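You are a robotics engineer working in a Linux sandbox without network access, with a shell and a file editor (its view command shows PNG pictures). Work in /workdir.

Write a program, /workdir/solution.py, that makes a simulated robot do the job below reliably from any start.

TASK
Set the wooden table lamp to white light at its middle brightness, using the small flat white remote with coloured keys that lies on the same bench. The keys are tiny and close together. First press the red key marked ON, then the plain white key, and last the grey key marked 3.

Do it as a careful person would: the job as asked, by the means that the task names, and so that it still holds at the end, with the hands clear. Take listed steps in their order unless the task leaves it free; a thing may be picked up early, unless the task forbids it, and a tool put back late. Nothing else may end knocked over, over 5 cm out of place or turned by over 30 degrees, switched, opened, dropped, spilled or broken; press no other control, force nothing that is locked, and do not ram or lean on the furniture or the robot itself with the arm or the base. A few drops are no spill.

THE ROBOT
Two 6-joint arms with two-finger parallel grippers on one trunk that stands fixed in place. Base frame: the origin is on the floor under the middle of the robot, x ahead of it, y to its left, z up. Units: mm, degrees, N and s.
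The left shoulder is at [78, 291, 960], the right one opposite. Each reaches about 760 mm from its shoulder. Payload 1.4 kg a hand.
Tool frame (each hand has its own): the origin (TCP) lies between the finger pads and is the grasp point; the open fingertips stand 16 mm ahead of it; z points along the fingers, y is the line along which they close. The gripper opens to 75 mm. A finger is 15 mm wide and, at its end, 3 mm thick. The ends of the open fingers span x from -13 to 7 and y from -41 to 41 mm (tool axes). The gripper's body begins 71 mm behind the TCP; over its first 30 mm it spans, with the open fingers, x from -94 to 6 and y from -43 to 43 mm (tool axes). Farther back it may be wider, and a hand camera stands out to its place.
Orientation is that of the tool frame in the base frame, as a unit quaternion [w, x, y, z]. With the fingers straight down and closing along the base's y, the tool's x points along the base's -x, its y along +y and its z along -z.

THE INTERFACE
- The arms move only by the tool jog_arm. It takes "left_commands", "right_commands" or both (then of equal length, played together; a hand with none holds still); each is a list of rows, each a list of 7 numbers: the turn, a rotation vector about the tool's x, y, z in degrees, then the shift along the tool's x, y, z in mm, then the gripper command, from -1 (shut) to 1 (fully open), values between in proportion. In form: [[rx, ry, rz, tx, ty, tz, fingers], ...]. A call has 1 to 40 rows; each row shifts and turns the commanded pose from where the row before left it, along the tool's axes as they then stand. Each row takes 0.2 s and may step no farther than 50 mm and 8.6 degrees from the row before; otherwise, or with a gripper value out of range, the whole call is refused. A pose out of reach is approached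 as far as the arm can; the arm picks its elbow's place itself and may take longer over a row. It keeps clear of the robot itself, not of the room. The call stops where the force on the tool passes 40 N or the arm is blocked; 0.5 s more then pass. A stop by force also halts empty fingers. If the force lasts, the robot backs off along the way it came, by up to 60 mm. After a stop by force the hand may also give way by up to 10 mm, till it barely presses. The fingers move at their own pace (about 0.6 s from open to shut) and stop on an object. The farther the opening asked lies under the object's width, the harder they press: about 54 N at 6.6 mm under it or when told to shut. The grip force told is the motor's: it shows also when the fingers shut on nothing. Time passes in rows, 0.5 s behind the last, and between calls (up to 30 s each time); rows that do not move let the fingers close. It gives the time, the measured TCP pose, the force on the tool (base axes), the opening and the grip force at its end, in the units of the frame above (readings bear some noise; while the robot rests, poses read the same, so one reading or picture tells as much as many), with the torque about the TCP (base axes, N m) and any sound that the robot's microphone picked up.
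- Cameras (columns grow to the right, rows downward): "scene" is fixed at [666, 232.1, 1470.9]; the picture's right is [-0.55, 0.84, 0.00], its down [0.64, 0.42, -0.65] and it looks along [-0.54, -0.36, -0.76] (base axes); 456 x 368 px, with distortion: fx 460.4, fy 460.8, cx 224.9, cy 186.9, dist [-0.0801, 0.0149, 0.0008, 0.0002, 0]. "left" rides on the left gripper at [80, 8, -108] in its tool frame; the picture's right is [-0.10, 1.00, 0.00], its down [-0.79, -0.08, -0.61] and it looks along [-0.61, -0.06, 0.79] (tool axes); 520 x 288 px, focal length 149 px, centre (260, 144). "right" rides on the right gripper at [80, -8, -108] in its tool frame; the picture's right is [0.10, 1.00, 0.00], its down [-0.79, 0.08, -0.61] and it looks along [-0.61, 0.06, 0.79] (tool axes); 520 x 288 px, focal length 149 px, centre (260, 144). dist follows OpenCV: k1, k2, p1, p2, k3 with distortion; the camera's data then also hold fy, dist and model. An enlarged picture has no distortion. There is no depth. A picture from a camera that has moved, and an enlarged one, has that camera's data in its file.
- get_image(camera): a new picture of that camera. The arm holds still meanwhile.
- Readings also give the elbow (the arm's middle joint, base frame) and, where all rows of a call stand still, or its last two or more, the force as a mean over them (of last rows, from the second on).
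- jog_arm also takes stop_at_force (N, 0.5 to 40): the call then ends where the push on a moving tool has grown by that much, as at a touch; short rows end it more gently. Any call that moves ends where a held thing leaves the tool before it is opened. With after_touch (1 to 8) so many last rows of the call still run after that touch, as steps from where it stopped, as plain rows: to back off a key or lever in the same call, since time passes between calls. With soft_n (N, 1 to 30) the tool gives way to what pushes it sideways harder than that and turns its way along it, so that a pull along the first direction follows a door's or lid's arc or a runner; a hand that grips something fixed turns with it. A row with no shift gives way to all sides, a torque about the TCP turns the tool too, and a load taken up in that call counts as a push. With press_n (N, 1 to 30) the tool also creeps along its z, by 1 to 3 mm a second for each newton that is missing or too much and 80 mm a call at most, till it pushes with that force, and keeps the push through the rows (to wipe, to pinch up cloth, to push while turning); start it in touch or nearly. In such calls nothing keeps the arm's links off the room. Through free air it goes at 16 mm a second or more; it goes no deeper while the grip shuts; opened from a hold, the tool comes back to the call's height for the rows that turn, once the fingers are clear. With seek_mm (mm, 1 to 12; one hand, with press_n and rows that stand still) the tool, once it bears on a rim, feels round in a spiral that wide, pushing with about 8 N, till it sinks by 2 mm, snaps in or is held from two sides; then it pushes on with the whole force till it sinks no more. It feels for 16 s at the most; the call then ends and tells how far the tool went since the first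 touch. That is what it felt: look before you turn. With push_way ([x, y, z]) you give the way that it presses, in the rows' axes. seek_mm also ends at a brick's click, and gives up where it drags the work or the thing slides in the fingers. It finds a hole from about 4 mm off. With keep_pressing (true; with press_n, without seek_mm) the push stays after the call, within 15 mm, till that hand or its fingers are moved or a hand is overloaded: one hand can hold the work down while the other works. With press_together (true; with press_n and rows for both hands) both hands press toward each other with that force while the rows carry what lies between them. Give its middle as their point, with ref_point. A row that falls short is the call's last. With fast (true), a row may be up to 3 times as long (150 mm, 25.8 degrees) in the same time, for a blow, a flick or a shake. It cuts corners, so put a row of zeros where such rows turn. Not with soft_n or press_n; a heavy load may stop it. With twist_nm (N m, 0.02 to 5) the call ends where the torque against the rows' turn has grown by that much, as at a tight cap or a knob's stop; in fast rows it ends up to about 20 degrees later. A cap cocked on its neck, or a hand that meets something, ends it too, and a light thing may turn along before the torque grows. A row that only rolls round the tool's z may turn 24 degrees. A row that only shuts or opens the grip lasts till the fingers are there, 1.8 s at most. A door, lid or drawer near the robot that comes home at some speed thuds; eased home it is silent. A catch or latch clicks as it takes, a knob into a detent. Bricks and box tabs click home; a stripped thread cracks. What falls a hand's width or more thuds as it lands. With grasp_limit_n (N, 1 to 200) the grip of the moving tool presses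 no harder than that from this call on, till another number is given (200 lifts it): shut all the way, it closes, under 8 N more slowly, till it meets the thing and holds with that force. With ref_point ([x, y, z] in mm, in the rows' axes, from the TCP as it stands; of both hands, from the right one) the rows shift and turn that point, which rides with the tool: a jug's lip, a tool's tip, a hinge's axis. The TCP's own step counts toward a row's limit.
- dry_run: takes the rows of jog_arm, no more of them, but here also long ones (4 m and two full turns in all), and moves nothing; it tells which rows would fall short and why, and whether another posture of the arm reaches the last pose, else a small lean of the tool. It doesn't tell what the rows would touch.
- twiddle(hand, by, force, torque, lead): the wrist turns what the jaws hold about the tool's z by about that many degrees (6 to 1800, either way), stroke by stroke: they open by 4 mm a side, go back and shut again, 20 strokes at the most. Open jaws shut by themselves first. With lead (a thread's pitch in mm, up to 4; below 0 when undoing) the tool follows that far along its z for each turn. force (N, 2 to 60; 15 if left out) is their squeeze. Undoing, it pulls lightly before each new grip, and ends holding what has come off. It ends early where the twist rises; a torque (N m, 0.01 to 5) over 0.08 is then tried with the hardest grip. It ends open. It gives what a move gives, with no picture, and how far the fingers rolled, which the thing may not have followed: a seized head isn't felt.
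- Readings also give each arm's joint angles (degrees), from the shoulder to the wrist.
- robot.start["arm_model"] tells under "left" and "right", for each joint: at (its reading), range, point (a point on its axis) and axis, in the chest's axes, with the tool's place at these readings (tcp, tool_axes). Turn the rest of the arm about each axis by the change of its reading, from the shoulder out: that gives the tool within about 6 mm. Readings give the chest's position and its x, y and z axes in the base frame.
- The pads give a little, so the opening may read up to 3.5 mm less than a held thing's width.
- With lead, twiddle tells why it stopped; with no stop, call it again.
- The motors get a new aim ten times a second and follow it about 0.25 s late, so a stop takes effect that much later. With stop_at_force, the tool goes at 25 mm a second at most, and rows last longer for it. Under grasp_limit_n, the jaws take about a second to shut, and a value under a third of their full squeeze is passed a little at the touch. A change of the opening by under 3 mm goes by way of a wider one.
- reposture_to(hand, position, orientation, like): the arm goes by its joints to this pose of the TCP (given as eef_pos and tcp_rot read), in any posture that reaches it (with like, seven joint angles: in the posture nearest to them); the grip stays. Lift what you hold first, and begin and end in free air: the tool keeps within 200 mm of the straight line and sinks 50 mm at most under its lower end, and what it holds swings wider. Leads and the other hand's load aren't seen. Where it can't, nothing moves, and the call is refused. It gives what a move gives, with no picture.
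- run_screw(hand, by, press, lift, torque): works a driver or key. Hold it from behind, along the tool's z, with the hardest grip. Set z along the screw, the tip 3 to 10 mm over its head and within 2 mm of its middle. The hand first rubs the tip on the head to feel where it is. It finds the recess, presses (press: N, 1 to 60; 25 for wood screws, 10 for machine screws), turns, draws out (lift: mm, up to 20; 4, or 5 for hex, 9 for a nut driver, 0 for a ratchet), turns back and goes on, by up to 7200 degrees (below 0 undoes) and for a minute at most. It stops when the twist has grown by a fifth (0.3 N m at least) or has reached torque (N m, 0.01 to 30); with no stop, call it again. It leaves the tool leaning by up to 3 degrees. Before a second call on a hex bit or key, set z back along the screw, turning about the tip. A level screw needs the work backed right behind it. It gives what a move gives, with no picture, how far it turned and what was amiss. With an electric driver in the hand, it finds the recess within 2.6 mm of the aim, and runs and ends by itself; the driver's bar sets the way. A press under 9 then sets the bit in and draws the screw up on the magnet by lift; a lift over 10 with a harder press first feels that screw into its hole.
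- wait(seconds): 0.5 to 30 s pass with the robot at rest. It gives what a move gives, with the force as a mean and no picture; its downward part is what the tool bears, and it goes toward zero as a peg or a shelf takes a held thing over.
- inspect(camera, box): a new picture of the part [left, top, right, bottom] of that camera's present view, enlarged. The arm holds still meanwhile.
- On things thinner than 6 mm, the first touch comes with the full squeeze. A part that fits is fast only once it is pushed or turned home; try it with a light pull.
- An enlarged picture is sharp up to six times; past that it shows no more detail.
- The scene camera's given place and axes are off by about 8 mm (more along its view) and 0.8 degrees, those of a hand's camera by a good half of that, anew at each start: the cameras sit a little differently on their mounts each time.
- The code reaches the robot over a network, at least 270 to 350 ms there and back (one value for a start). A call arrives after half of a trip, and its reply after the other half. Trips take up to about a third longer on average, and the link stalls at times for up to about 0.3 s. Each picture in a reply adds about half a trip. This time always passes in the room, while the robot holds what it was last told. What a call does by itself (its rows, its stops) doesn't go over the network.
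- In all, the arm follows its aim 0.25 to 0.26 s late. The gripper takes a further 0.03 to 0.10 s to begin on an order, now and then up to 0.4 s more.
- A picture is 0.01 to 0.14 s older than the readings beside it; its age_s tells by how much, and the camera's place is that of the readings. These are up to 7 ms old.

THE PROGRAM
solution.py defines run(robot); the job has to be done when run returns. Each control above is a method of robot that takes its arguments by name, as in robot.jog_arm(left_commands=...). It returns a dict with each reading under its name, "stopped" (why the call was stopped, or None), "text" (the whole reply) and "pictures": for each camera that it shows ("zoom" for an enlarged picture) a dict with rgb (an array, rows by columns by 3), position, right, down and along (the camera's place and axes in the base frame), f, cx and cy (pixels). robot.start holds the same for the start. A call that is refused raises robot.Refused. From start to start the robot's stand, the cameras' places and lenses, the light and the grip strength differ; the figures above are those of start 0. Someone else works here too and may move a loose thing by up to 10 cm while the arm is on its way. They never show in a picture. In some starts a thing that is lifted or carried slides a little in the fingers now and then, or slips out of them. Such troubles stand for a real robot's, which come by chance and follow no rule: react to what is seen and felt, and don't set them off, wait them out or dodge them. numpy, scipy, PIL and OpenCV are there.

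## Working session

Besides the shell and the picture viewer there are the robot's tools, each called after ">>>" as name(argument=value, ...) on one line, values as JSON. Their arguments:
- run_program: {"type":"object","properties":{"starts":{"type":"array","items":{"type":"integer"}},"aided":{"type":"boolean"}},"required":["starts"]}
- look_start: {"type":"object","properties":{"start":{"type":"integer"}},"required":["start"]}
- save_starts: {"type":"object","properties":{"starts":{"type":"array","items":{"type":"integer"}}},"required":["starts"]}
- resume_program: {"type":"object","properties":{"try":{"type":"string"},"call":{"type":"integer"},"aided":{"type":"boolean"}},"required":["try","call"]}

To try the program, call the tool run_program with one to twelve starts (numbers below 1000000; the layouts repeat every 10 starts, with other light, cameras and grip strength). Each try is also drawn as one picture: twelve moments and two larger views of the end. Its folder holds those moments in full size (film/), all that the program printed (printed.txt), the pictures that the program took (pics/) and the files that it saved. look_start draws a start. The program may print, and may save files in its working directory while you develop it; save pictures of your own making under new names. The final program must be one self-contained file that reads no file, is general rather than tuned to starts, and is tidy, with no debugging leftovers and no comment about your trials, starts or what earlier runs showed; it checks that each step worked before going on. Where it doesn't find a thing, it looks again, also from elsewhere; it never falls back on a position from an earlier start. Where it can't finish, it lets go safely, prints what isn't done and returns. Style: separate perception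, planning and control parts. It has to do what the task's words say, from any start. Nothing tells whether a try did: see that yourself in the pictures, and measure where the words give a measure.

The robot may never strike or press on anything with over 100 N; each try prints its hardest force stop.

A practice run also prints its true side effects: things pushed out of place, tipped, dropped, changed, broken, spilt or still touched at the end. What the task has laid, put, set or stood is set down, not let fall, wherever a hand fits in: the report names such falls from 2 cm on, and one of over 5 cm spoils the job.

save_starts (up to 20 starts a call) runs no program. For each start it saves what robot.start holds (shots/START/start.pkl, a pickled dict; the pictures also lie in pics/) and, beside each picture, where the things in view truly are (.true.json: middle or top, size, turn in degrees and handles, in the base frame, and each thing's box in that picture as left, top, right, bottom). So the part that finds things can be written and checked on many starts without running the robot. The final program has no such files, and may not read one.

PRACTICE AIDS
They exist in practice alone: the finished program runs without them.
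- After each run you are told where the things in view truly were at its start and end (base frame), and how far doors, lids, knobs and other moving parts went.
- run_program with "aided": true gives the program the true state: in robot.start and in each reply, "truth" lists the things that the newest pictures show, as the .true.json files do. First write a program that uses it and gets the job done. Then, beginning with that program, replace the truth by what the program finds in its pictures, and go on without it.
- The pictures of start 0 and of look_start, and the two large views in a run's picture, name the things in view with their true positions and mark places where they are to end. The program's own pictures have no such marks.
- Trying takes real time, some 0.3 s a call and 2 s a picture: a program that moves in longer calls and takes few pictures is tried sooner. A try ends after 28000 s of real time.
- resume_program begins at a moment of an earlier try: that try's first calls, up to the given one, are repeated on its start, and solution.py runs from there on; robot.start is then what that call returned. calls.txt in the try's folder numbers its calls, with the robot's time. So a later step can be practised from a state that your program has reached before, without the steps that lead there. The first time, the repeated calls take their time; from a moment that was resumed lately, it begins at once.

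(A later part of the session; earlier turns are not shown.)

```bash
cd /workdir && sed -n '/DRAGGED/,$p' runs/011_start12/dbg.txt | head -30 | sed -E 's/ +/ /g' | cut -c1-140; python3 - <<'EOF'
import pickle
log=pickle.load(open('runs/011_start12/log.pkl','rb'))
for i,(n,k,r) in enumerate(log):
    if r.get('heard') or r.get('stopped'): print(i,n,r.get('t'),r.get('heard'),r.get('stopped'),r.get('right_eef_pos'),r.get('right_force'),len(list(k.values())[0]))
EOF
```

```text
DRAGGED
STANCE 4273 [451.3 -47.2 824. ] ((25, 36, -60), np.float64(0.61), np.float64(0.61)) 0.7
TIP [ 0.5 -16.6 149.7]
104 ON off [-3.9 0.7 49.6] dq [ 0.2 -0.7 1. -0.7 0.5 0.2] key [489.3 -54. 825.1] 19 0.05 [ 3. 0.6 32.7] 3 
106 ON off [ 3.4 3.9 54.4] dq [ 0.2 -0.3 0.2 0.6 0.3 -0. ] key [489.6 -53.8 825.6] 19 0.05 [ 3. 0.6 32.7] 3 
108 ON off [ 5.7 3.8 52.9] dq [ 0.1 -1.4 0.3 0.7 0.3 -0.2] key [489.5 -53.8 825.2] 19 0.06 [ 3. 0.6 32.8] 3 
110 ON off [10.7 7.6 47.9] dq [ 0.2 -1.3 0. -0.7 0.2 -0.1] key [489.6 -54.2 825.3] 19 0.05 [ 3. 0.6 32.8] 3 
112 ON off [12.4 10.8 44.4] dq [ 0.4 -1.9 -0.2 -2.7 0. 0.3] key [489.5 -54.7 824.5] 19 0.06 [ 2.9 0.7 32.8] 3 
114 ON off [12.4 10.8 44.3] dq [ 0.5 -1.8 -0.4 -4.1 -0.1 0.2] key [489.4 -55.2 824.2] 19 0.05 [ 2.8 0.8 32.8] 3 
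116 ON off [12.3 10.8 44.2] dq [ 0.7 -1.5 -1.2 -4.7 0. 0.5] key [488.9 -55.4 824.3] 19 0.04 [ 2.8 0.9 32.7] 3 
118 ON off [12.2 10.9 44.3] dq [ 0.6 -1.5 -1.3 -6.2 -0.8 0.4] key [488.9 -55.8 824.2] 19 0.04 [ 2.7 0.9 32.7] 3 
120 ON off [12.1 10.8 44.4] dq [ 0.9 -1.5 -1.5 -7.4 -0.8 0.9] key [488.6 -56.4 823.8] 19 0.06 [ 2.6 1. 32.8] 3 
122 ON off [12. 10.9 44.5] dq [ 1. -1.6 -1.5 -8.8 -1.1 1. ] key [487.8 -57. 823.2] 19 0.05 [ 2.5 1.2 32.8] 3 
124 ON off [11.9 10.9 44.5] dq [ 1. -1.6 -1.7 -10.1 -1.6 1. ] key [487.3 -57.5 823. ] 19 0.05 [ 2.5 1.3 32.7] 3 
126 ON off [11. 10.3 44.6] dq [ 1.2 -1.6 -2. -11. -1.8 0.9] key [487.4 -57.8 822.7] 19 0.05 [ 2.4 1.4 32.7] 3 
128 ON off [10.6 9.8 44.6] dq [ 1.3 -1.6 -2.1 -11.8 -1.9 1.3] key [487. -58.1 822.4] 19 0.05 [ 2.4 1.4 32.7] 3 
130 ON off [ 9.4 8.7 44.6] dq [ 1.5 -1.7 -2.2 -12.4 -2. 1.3] key [486.9 -58.3 822.3] 19 0.04 [ 2.4 1.5 32.7] 3 
STANCE 4948 [451.6 -46.1 824.7] ((30, 36, -60), np.float64(0.47), np.float64(0.47)) 0.7
TIP [ 0.5 -16.6 149.4]
175 ON off [-7.8 -5.7 44.4] dq [ 0.1 -0.2 0.1 2.1 1.1 0. ] key [489.4 -54.4 825.2] 19 0.04 [ 2.9 0.6 32.6] 3 
177 ON off [ 3.1 2.3 53.3] dq [ 0.1 -0.2 -0.1 2.4 0.9 -0.2] key [489.4 -53.6 825.7] 19 0.03 [ 2.9 0.6 32.8] 3 
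179 ON off [ 4.9 3.5 45.1] dq [ 0.1 -0.3 -0.1 2.3 0.9 -0.2] key [489.6 -53.6 825.6] 19 0.05 [ 2.9 0.5 32.8] 3 
181 ON off [ 5.1 4.2 39.1] dq [ 0.1 -0.9 0. 2.1 0.8 -0.2] key [489.8 -54.5 825.2] 19 0.05 [ 2.9 0.6 32.7] 3 
183 ON off [ 3.1 2.2 24.3] dq [ 0. -0.5 0.1 2.2 0.7 -0.4] key [489.8 -54.9 825.2] 19 0.06 [ 2.8 0.5 32.7] 3 
185 ON off [ 3.7 2.2 18.8] dq [ 0. -0.7 0.1 1.9 0.6 -0.4] key [490.2 -55.3 825.2] 19 0.05 [ 2.8 0.5 32.7] 3 
187 ON off [ 3.6 2.1 14.1] dq [-0.1 -0.8 0.1 1.7 0.6 -0.5] key [490.1 -55.3 825. ] 16 0.03 [ 2.7 0.7 32.6] 3 
189 ON off [2.9 2.1 8. ] dq [-0.1 -0.6 0.1 1.3 0.4 -0.4] key [490.2 -55.8 824.9] 13 0.04 [ 2.7 0.6 32.6] 3 
191 ON off [1.6 0.9 4.3] dq [ 0.1 -0.6 0.1 1.2 0.6 -0.3] key [490. -55.4 824.8] 14 0.05 [ 2.7 0.6 32.6] 3 
193 ON off [1.3 0.3 2.7] dq [-0. -0.7 0.2 1.2 0.5 -0.5] key [490.1 -55.6 825. ] 13 0.02 [ 2.6 0.6 32.5] 3 
PUSH 2.7 2.0
56 jog_arm 77.7 click None [466.7, 23.2, 844.5] [-2.8, -2.6, 7.9] 9
59 jog_arm 87.3 click, click None [458.5, -36.3, 843.6] [2.5, 6.8, 4.5] 27
131 jog_arm 197.4 None stopped in row 3 (right hand): the arm was blocked (hand on something outside); the commanded pose is now the measured one [489.9, -47.2, 890.5] [0.4, -0.1, 0.8] 3
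194 jog_arm 289.4 click None [480.9, -54.3, 840.7] [-1.7, -0.5, 6.2] 8
221 jog_arm 321.8 click None [428.2, -72.6, 840.6] [-1.7, -0.8, 6.3] 8
248 jog_arm 352.6 click None [465.9, -65.0, 840.4] [-7.0, -4.0, 5.8] 8
```

View /workdir/runs/011_start12/film.png

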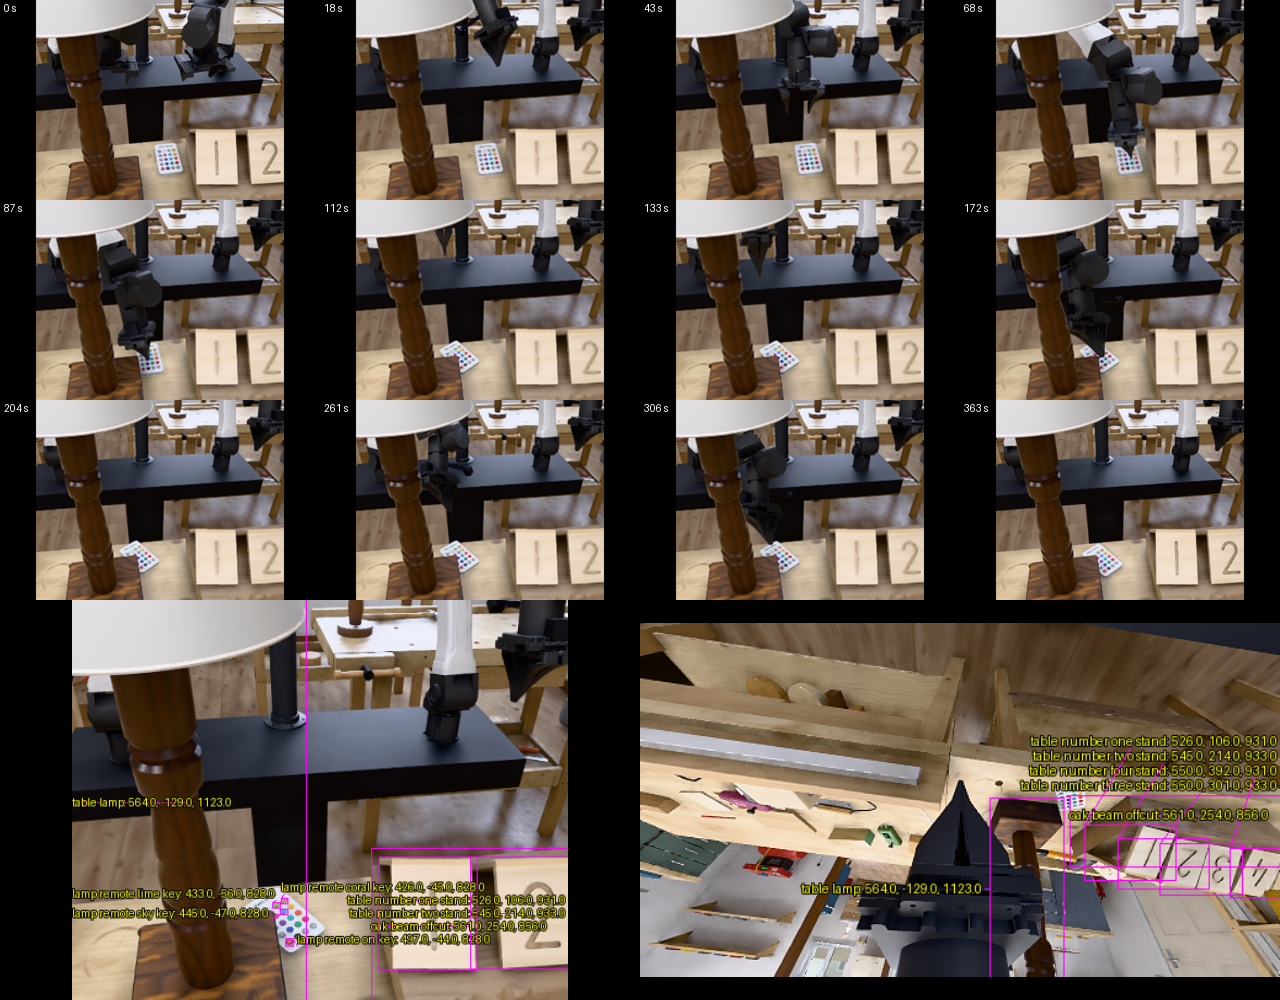

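```bash
cd /workdir && wc -l src/* dev.py drag.py scen.txt && cat src/e_control.py
```

```text
  258 src/a_percep.py
   89 src/b_finger.py
   59 src/b_stereo.py
   71 src/c_kin.py
   74 src/d_plan.py
  308 src/e_control.py
   30 dev.py
   25 drag.py
    1 scen.txt
  915 total


# ---------------------------------------------------------------------------------------------
# Control
# ---------------------------------------------------------------------------------------------

ATTEMPTS = 8


class Setback(Exception):
    """A step didn't work; the job may be taken up again from a fresh look."""


class OutOfReach(Setback):
    """This arm can't get there; the other one may."""


class Arm:
    """Moves one arm by its joints and takes pictures with its hand's camera."""

    def __init__(self, robot, side):
        self.robot, self.side = robot, side
        self.kinematics = Kinematics(robot.start, side)
        self.aim = self.kinematics.home.copy()
        self.grip = -1.0
        self.clicked = False  # whether a click was heard that isn't yet accounted for
        self.note(robot.start)
        self.mount = View(robot.start["pictures"][side])  # the camera with its pose in the tool frame
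        self.mount.position = (self.mount.position - self.tcp) @ self.tool_axes
        self.mount.axes = self.tool_axes.T @ self.mount.axes

    def note(self, reply):
        self.joints = np.array(reply[f"{self.side}_joint angles"])
        self.tcp = np.array(reply[f"{self.side}_eef_pos"])
        self.tool_axes = Rotation.from_quat(np.roll(reply[f"{self.side}_tcp_rot"], -1)).as_matrix()
        self.tip = self.tcp + self.tool_axes @ TIP
        self.opening = reply[f"{self.side}_width"]
        self.clicked |= "click" in str(reply.get("heard"))

    def play(self, path):
        """Commands a list of joint angles, one row each."""
        for first in range(0, len(path), 40):
            part = path[first:first + 40]
            poses = [self.kinematics.pose(joints) for joints in [self.aim, *part]]
            rows = [np.r_[Rotation.from_matrix(axes.T @ next_axes).as_rotvec(degrees=True),
                          (next_tcp - tcp) @ axes, self.grip].tolist()
                    for (tcp, axes), (next_tcp, next_axes) in zip(poses, poses[1:])]
            reply = self.robot.jog_arm(**{f"{self.side}_commands": rows})
            self.note(reply)
            self.aim = self.joints.copy()
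            if reply["stopped"]:
                raise Setback(f"the {self.side} arm was stopped ({reply['stopped']})")
            if "out of reach" in reply["text"]:
                raise OutOfReach(f"the {self.side} arm fell short")
            self.aim = part[-1]

    def turn_joints(self, goal, pace):
        rows = max(1, int(np.ceil(np.abs(goal - self.aim).max() / pace)))
        self.play(list(np.linspace(self.aim, goal, rows + 1)[1:]))

    def move(self, tip, tool_axes, pace=20.0):
        """Takes the fingertips straight there through free air."""
        path = self.kinematics.line(self.aim, tip, tool_axes, pace)
        if path is None:
            raise OutOfReach(f"the {self.side} arm can't reach {tip.round()}")
        self.play(path + path[-1:])
        if np.abs(self.joints - self.aim).max() > 4.0:
            raise Setback(f"the {self.side} arm didn't arrive")

    def park(self, aside=30.0, back=15.0):
        """Draws the hand back to a place before its shoulder."""
        self.move(self.kinematics.points[SHOULDER] + [175, self.kinematics.outward * aside, 60], leaning(back))

    def set_grip(self, grip):
        self.grip = grip
        self.play([self.aim] * 4)

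    def look_at(self, points, margin):
        """An enlarged picture of points in the base frame."""
        box = self.mount.box_round(self.mount.from_base((points - self.tcp) @ self.tool_axes), margin)
        return take_picture(self.robot, self.side, box)

    def look_at_fingers(self):
        corners = TIP + np.array([[0, side * (self.opening / 2 + 4), z] for side in (-1, 1) for z in (0, -14)])
        return FingerPicture(self.look_at(corners @ self.tool_axes.T + self.tcp, 20), self.mount)


def take_picture(robot, camera, box=None):
    if box is None:
        return View(robot.get_image(camera=camera)["pictures"][camera])
    return View(robot.inspect(camera=camera, box=box)["pictures"]["zoom"])


class Search:
    """Looks for the remote from one lookout after another. Each search goes on where the last left off."""

    def __init__(self, robot, arms):
        self.robot = robot
        self.lookouts = [(None, None), *product((-220.0, 30.0), arms)]
        self.turns = cycle(self.lookouts)

    def scan(self, camera):
        """Yields a camera's whole picture, then its parts enlarged."""
        whole = take_picture(self.robot, camera)
        yield whole
        for top, left in product(np.linspace(0, 2 / 3, 4), repeat=2):
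            box = np.array([left, top, left + 1 / 3, top + 1 / 3]) * np.tile(whole.size, 2)
            yield take_picture(self.robot, camera, box.astype(int).tolist())

    def find_keys(self):
        """Roughly where the remote's keys are, in the base frame."""
        for aside, arm in islice(self.turns, len(self.lookouts)):
            if arm:
                arm.park(aside, back=35.0)
            sighting = next(filter(None, map(measure_remote, self.scan(arm.side if arm else "scene"))), None)
            if arm:
                arm.park()
            if sighting:
                return sighting.in_base(KEY_PLACES)
        raise Setback("the remote wasn't found")


class Presser:
    """Presses the remote's keys with one arm's shut fingers, steering by that hand's camera.

    The joints stick and have play, so the last stretch is made with few of them: base and wrist
    aim, and the shoulder alone lowers, pushes and lifts.
    """

    def __init__(self, arm, keys):
        self.arm = arm
        self.keys = keys  # where they were last seen, in the base frame
        self.sighting = None
        self.tool_axes = None
        self.fingertip = None  # in the camera's axes
        self.key_clicked = False

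    def sight(self):
        """Measures the remote anew and checks that it still lies where it did."""
        arm = self.arm
        sighting = measure_remote(arm.look_at(self.keys, 14), self.keys) or measure_remote(arm.look_at(self.keys, 45))
        if sighting is None:
            raise Setback("the remote is out of sight")
        keys = sighting.in_base(KEY_PLACES)
        if self.sighting:
            reading_error = 10 + 0.15 * np.linalg.norm(sighting.origin - self.sighting.origin)
            if np.linalg.norm(keys - self.keys, axis=1).max() > reading_error:
                raise Setback("the remote has moved")
        self.sighting, self.keys = sighting, keys
        return sighting

    def survey(self):
        """Maps what stands round the remote and chooses how to hold the hand."""
        arm, shots = self.arm, []
        for pose in survey_poses(self.keys, arm.kinematics.outward):
            arm.move(*pose)
            shots.append((take_picture(arm.robot, arm.side), self.sight()))
        stance = choose_stance(arm.kinematics, self.keys, map_obstacles(shots, arm.mount))
        if stance is None:
            raise OutOfReach(f"the {arm.side} hand has no free way to the keys")
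        self.tool_axes = self.sighting.levelling.T @ stance.tool_axes

    def find_fingertip(self):
        """Measures the fingertips where the way in begins, against another background if they don't stand out."""
        arm = self.arm
        for back in (22, 12, 32):
            arm.move(way_in(self.keys)[0], leaning(back))
            pictures = []
            for grip in (0.85, 0.5, 0.15, -1.0):
                arm.set_grip(grip)
                pictures.append((arm.opening, arm.look_at_fingers()))
            self.fingertip = locate_fingertip(pictures[-1][1], pictures[:-1])
            if self.fingertip is not None and arm.opening < 1.0:
                return
        raise Setback("the fingertips couldn't be made out")

    def enter(self):
        for tip in way_in(self.keys)[[0, -1]]:
            self.arm.move(tip, self.tool_axes, pace=10.0)
        self.sight()

    def leave(self):
        self.lift()
        self.arm.move(way_in(self.keys)[0], self.tool_axes)

    def offset(self, key):
        """Looks how the fingertips stand from the top of the key, in base axes, and accounts for any click."""
        sighting = self.sight()
        offset = sighting.level_axes @ (sighting.in_remote(self.fingertip) - KEY_PLACES[key] - KEY_TOP * UP)
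        if self.arm.clicked:
            if np.linalg.norm(offset[:2]) > COLUMN_PITCH / 2:
                raise Setback(f"something clicked away from the {KEY_NAMES[key]} key")
            self.arm.clicked, self.key_clicked = False, True
        return offset

    def sink_rate(self):
        """How far the fingertips sink for a degree of the shoulder."""
        return -self.arm.kinematics.jacobian(self.arm.joints)[2, SHOULDER]

    def hover(self, key):
        tip_error = self.tool_axes @ (self.arm.mount.to_base(self.fingertip) - TIP)
        self.arm.move(self.keys[key] + HOVER * UP - tip_error, self.tool_axes, pace=10.0)

    def settle(self, key):
        """Brings the fingertips down, look by look, till they are just over the key. Gives their height."""
        arm = self.arm
        for _ in range(60):
            offset = self.offset(key)
            height, sink = offset[2], self.sink_rate()
            rates = arm.kinematics.jacobian(arm.joints)[:3]
            landing = np.c_[np.eye(2), rates[:2, SHOULDER] / sink]  # along the shoulder's arc onto the keys
            miss = landing @ offset
            wide = np.linalg.norm(miss)
            if height < 3.0 and wide < 1.7:
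                return height
            goal = arm.aim.copy()
            if wide > 0.8:
                goal[[BASE, WRIST_PITCH]] -= 0.7 * np.linalg.solve(landing @ rates[:, [BASE, WRIST_PITCH]], miss)
            if height < 0.8 * wide:
                goal[SHOULDER] = min(goal[SHOULDER], arm.joints[SHOULDER] - 0.5) - 6.0 / sink
            elif wide < 1.7 + 0.1 * height and height >= 3.0:
                goal[SHOULDER] = max(goal[SHOULDER], arm.joints[SHOULDER] + 0.3) + min(0.35 * height, 12.0) / sink
            arm.turn_joints(goal, 0.5)
        raise Setback(f"the fingertips didn't settle over the {KEY_NAMES[key]} key")

    def push(self, height, overdrive):
        """Aims the shoulder so many degrees beyond the key; its give turns that into a few newtons."""
        arm = self.arm
        goal = arm.aim.copy()
        goal[SHOULDER] = max(goal[SHOULDER], arm.joints[SHOULDER] + 1.0) + height / self.sink_rate() + overdrive
        arm.turn_joints(goal, 0.35)

    def lift(self):
        arm = self.arm
        rise = HOVER - (arm.tip[2] - self.keys[:, 2].mean())
        if rise > 0.3 * HOVER:
            goal = arm.aim.copy()
            goal[SHOULDER] = arm.joints[SHOULDER] - 0.7 - rise / self.sink_rate()
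            arm.turn_joints(goal, 1.5)

    def press(self, key):
        """Presses a key, harder if it doesn't click, and lets it go."""
        self.key_clicked = False
        for overdrive in (2.0, 3.0, 4.0):
            self.hover(key)
            self.push(self.settle(key), overdrive)
            self.offset(key)
            self.lift()
            if self.key_clicked:
                return
        raise Setback(f"the {KEY_NAMES[key]} key didn't click")


class Job:
    """The whole job, taken up again after each setback."""

    def __init__(self, robot):
        self.troubles = (Setback, robot.Refused)
        self.arms = [Arm(robot, "right"), Arm(robot, "left")]  # the one that works comes first
        self.search = Search(robot, self.arms)
        self.pending = list(SEQUENCE)

    def attempt(self):
        """Finds the remote and presses the pending keys, striking each off as it is done."""
        presser = Presser(self.arms[0], self.search.find_keys())
        presser.survey()
        presser.find_fingertip()
        try:
            presser.enter()
            while self.pending:
                presser.press(self.pending[0])
                print(f"Pressed {KEY_NAMES[self.pending.pop(0)]}.")
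        finally:
            presser.leave()

    def withdraw(self):
        for arm in self.arms:
            try:
                arm.park()
            except self.troubles as trouble:
                print(f"The {arm.side} hand couldn't be drawn back: {trouble}.")

    def check_stray_clicks(self):
        for arm in self.arms:
            if arm.clicked:
                print("Another key may have been pressed, so the keys must be pressed again from the first.")
                arm.clicked, self.pending = False, list(SEQUENCE)

    def do(self):
        self.withdraw()
        for number in range(ATTEMPTS):
            change_arms = False
            try:
                self.attempt()
            except self.troubles as trouble:
                print(f"Setback: {trouble}.")
                change_arms = isinstance(trouble, OutOfReach) or number % 3 == 2
            self.withdraw()
            self.check_stray_clicks()
            if not self.pending:
                return
            if change_arms:
                self.arms.reverse()
        print("Not done: the lamp isn't set. Keys still to press:", ", ".join(KEY_NAMES[k] for k in self.pending))


def run(robot):
    Job(robot).do()
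```

```bash
cd /workdir && cat src/c_kin.py src/d_plan.py src/b_finger.py
```

```text
# ---------------------------------------------------------------------------------------------
# Planning
# ---------------------------------------------------------------------------------------------

BASE, SHOULDER, ELBOW, WRIST_PITCH, WRIST_YAW, WRIST_ROLL = 0, 1, 3, 4, 5, 6


class Kinematics:
    """One arm's geometry in the base frame. Joint angles are in degrees."""

    def __init__(self, start, side):
        model = start["arm_model"][side]
        chest, chest_axes = np.array(start["chest position"]), np.array(start["chest axes"])
        self.home = np.array(model["at"])
        self.low, self.high = np.array(model["range"]).T
        self.points = np.array(model["point"]) @ chest_axes + chest
        self.axes = np.array(model["axis"]) @ chest_axes
        self.tcp = np.array(model["tcp"]) @ chest_axes + chest
        self.tool_axes = Rotation.from_matrix((np.array(model["tool_axes"]) @ chest_axes).T).as_matrix()
        self.outward = np.sign(self.points[SHOULDER, 1])

    def chain(self, joints):
        """The joints' points and axes, the TCP and the tool's axes."""
        turns = Rotation.from_rotvec(self.axes * (joints - self.home)[:, None], degrees=True).as_matrix()
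        turn, shift = np.eye(3), np.zeros(3)
        points, axes = [], []
        for point, axis, own_turn in zip(self.points, self.axes, turns):
            points.append(turn @ point + shift)
            axes.append(turn @ axis)
            turn = turn @ own_turn
            shift = points[-1] - turn @ point
        return np.array(points), np.array(axes), turn @ self.tcp + shift, turn @ self.tool_axes

    def pose(self, joints):
        return self.chain(joints)[2:]

    def tip(self, joints):
        tcp, tool_axes = self.pose(joints)
        return tcp + tool_axes @ TIP

    def jacobian(self, joints):
        """The fingertips' shift (mm) and turn (radians) for a degree of each joint."""
        points, axes, tcp, tool_axes = self.chain(joints)
        return np.radians(np.hstack([np.cross(axes, tcp + tool_axes @ TIP - points), axes]).T)

    def solve(self, tip, tool_axes, joints):
        """The joint angles near the given ones that put the fingertips there; None if out of reach."""
        for _ in range(40):
            tcp, axes = self.pose(joints)
            miss = np.r_[tip - tcp - axes @ TIP, Rotation.from_matrix(tool_axes @ axes.T).as_rotvec()]
            if np.abs(miss[:3]).max() < 0.02 and np.abs(miss[3:]).max() < 1e-4:
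                return joints
            step = np.linalg.lstsq(self.jacobian(joints), miss, rcond=None)[0]
            joints = np.clip(joints + step * min(1, 15 / np.abs(step).max()), self.low, self.high)
        return None

    def line(self, joints, tip, tool_axes, pace):
        """Joint angles, a row apart, that take the fingertips straight there; None if out of reach."""
        start, start_axes = self.tip(joints), self.pose(joints)[1]
        turn = Rotation.from_matrix(tool_axes @ start_axes.T).as_rotvec()
        rows = 1 + int(max(np.linalg.norm(tip - start) / pace, np.linalg.norm(turn) / np.radians(4)))
        path = []
        for share in np.linspace(0, 1, rows + 1)[1:]:
            joints = self.solve(start + share * (tip - start),
                                Rotation.from_rotvec(share * turn).as_matrix() @ start_axes, joints)
            if joints is None:
                return None
            path.append(joints)
        return path


HOVER = 50.0  # the height over the keys at which the fingertips travel
CAMERA = np.array([80.0, 0.0, -108.0])
HAND_SPHERES = np.array(  # x, y, z and radius, in the tool frame
    [(2, 0, 5, 6), (-8, 0, -15, 14), (-18, 0, -40, 23), (-48, 0, -52, 20), (-76, 0, -62, 20)]  # shut fingers
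    + [(x, y, -80, 22) for x in (-14, -44, -74) for y in (-24, 24)]  # body
    + [(-44, 0, -125, 38), (-44, 0, -166, 45), (-44, 0, -205, 45)]  # wrist
    + [(35, 0, -120, 28), (*CAMERA, 32)])  # camera
HAND_MARGINS = 8 + 0.15 * np.linalg.norm(HAND_SPHERES[:, :3] - TIP, axis=1)
FOREARM_RADIUS, FOREARM_MARGIN = 50.0, 40.0
STRETCHED_ELBOW, ELBOW_MARGIN = 25.0, 30.0
JOINT_MARGIN = 15.0


def leaning(back, right=0.0, turn=0.0):
    """Tool axes with the fingers down, the hand leaning back and to the right, then turned about the vertical."""
    return Rotation.from_euler("ZYX", [turn, -back, right], degrees=True).as_matrix() @ np.diag([-1.0, 1.0, -1.0])


def survey_poses(keys, outward):
    """Fingertip poses, well short of the remote, from which the hand's camera sees it and all round it.

    They lie toward the arm's side, and have two headings so that the fingers hide no spot in all of them.
    """
    poses = []
    for turn, aside, height in [(35, 90, 235), (35, 55, 200), (35, 20, 235), (5, 20, 200), (5, 55, 235), (5, 90, 200)]:
        tool_axes = leaning(36, turn=-outward * turn)
        camera = keys.mean(axis=0) + [-255, outward * aside, height]
        poses.append((camera + tool_axes @ (TIP - CAMERA), tool_axes))
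    return poses


def way_in(keys):
    """Points of the straight way on which the fingertips come to the keys, and by which they leave."""
    return keys[SEQUENCE].mean(axis=0) + np.linspace([-120, 0, HOVER + 15], [-30, 0, HOVER], 4)


class Stance:
    """A way to hold the hand over the keys. Its room and reach are shares of the margins wished for."""

    def __init__(self, lean, keys, obstacles):
        self.lean = lean
        self.tool_axes = leaning(*lean)
        self.awkwardness = np.abs(np.subtract(lean, (25, 0, 0))) @ [0.02, 0.003, 0.003]
        self.tips = np.vstack([keys[SEQUENCE] + HOVER * UP, keys[SEQUENCE], way_in(keys)])
        spheres = self.tips[:, None] + (HAND_SPHERES[:, :3] - TIP) @ self.tool_axes.T
        self.hand_room = np.min((obstacles.query(spheres)[0] - HAND_SPHERES[:, 3]) / HAND_MARGINS, initial=1.0)

    def slack(self, kinematics, obstacles):
        """The least of the hand's room, the forearm's room and the joints' reach."""
        joints, least = kinematics.home, self.hand_room
        for tip in self.tips:
            joints = kinematics.solve(tip, self.tool_axes, joints)
            if joints is None:
                return 0.0
            forearm = np.linspace(*kinematics.chain(joints)[0][[ELBOW, WRIST_PITCH]], 6)
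            play = np.minimum(joints - kinematics.low, kinematics.high - joints)[kinematics.low < kinematics.high]
            least = min(least, (obstacles.query(forearm)[0].min() - FOREARM_RADIUS) / FOREARM_MARGIN,
                        (joints[ELBOW] - STRETCHED_ELBOW) / ELBOW_MARGIN, play.min() / JOINT_MARGIN)
        return least


def choose_stance(kinematics, keys, obstacles):
    """The best stance in which this arm reaches the keys and touches nothing else; None if there is none."""
    leans = product(range(15, 36, 5), range(-36, 37, 4), range(-60, 61, 15))
    stances = [Stance(lean, keys, obstacles) for lean in leans]
    best, best_score = None, -np.inf
    for stance in sorted(stances, key=lambda s: s.awkwardness - s.hand_room):
        if stance.hand_room > max(0, best_score + stance.awkwardness):
            slack = stance.slack(kinematics, obstacles)
            if slack > max(0, best_score + stance.awkwardness):
                best, best_score = stance, slack - stance.awkwardness
    return best


# ---------------------------------------------------------------------------------------------
# Perception: the fingertips
# ---------------------------------------------------------------------------------------------

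# The edge of the shut fingertips that faces the hand's camera, in the tool frame.
TIP = np.array([6.0, 0.0, 16.0])
TIP_HALF_WIDTH = 1.7
FINGER_THICKNESS = 2.85
FINGER_TAPER = 0.17
FACE_STEP = 0.1
FACE_Y = np.arange(-60, 60, FACE_STEP)
FACE_Z = np.arange(TIP[2] + 36, TIP[2] - 44, -FACE_STEP)


class FingerPicture:
    """A hand camera's picture laid onto the plane of the fingers' near face (FACE_Z by FACE_Y)."""

    FLANK = np.arange(2.0, 14.0, 0.5)  # the stretch behind the tip whose outline is used
    LEAST_CONTRAST = 0.35

    def __init__(self, view, mount):
        self.to_camera = mount.from_base
        y, z = np.meshgrid(FACE_Y, FACE_Z)
        light = view.sample(self.to_camera(np.stack([np.full_like(y, TIP[0]), y, z], axis=-1))) @ [0.6, 0.4, 0]
        self.light = cv2.GaussianBlur(light, (0, 0), 1.5)
        self.log = np.log(cv2.GaussianBlur(light, (0, 0), 3) + 10)

    def shut_tip(self):
        """Row and column of the point of the shut fingers; None where it doesn't stand out."""
        def at(back, aside):
            return np.roll(self.log, (-round(back / FACE_STEP), -round(aside / FACE_STEP)), (0, 1))

        contrasts = [at(-1.2, 0) - at(1.2, 0)]
        for side in (-1, 1):
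            for stretch in ((2, 4, 6), (8, 10, 12)):
                edges = [(back, side * (TIP_HALF_WIDTH + FINGER_TAPER * back)) for back in stretch]
                contrasts.append(np.mean([at(back, y + 0.8 * side) - at(back, y - 0.8 * side)
                                          for back, y in edges], axis=0))
        score = np.min(contrasts, axis=0) * np.outer(np.abs(FACE_Z - TIP[2]) < 30, np.abs(FACE_Y) < 18)
        row, column = np.unravel_index(score.argmax(), score.shape)
        if score[row, column] < self.LEAST_CONTRAST:
            return None
        profile = self.light[row - 15:row + 16, column - 8:column + 9].mean(axis=1)
        return row - 15 + steepest_fall(profile), column

    def outer_edge(self, tip_row, near_y, reach, side):
        """The y at which a finger's outer flank would meet the tip's row; NaN where it doesn't stand out."""
        inward = near_y - side * np.arange(-reach, reach, FACE_STEP)
        columns = (inward + side * FINGER_TAPER * self.FLANK[:, None] - FACE_Y[0]) / FACE_STEP
        rows = np.broadcast_to(tip_row + self.FLANK[:, None] / FACE_STEP, columns.shape)
        profile = np.median(ndimage.map_coordinates(self.light, [rows, columns], order=1), axis=0)
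        edge = 10 + steepest_fall(profile[10:-10])
        contrast = np.log((profile[round(edge) - 8] + 10) / (profile[round(edge) + 8] + 10))
        return inward[0] - side * edge * FACE_STEP if contrast > self.LEAST_CONTRAST else np.nan


def steepest_fall(profile):
    """The fractional index at which a profile falls fastest."""
    fall = -np.gradient(profile)
    index = np.arange(len(fall))
    weight = np.clip(fall - 0.5 * fall.max(), 1e-9, None) * (np.abs(index - fall.argmax()) < 8)
    return float(weight @ index / weight.sum())


def locate_fingertip(shut, opened):
    """The shut fingertips in the camera's axes, or None.

    The shut fingers give the direction. How far apart they look at known openings
    (opened: pairs of opening and FingerPicture) gives the distance.
    """
    point = shut.shut_tip()
    if point is None:
        return None
    row, column = point

    def edges(picture, opening):
        half = opening / 2 + (FINGER_THICKNESS if opening else TIP_HALF_WIDTH)
        return np.array([picture.outer_edge(row, FACE_Y[column] + side * half, 2 + 0.2 * half, side)
                         for side in (-1, 1)])

    middle = edges(shut, 0).mean()
    scales = np.array([(opening + 2 * FINGER_THICKNESS) / np.ptp(edges(picture, opening))
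                       for opening, picture in opened])
    agreeing = max((scales[np.abs(scales - scale) < 0.008] for scale in scales), key=len)
    if len(agreeing) < 2 or np.isnan(middle):
        return None
    return agreeing.mean() * shut.to_camera(np.array([TIP[0], middle, FACE_Z[0] - row * FACE_STEP]))
```

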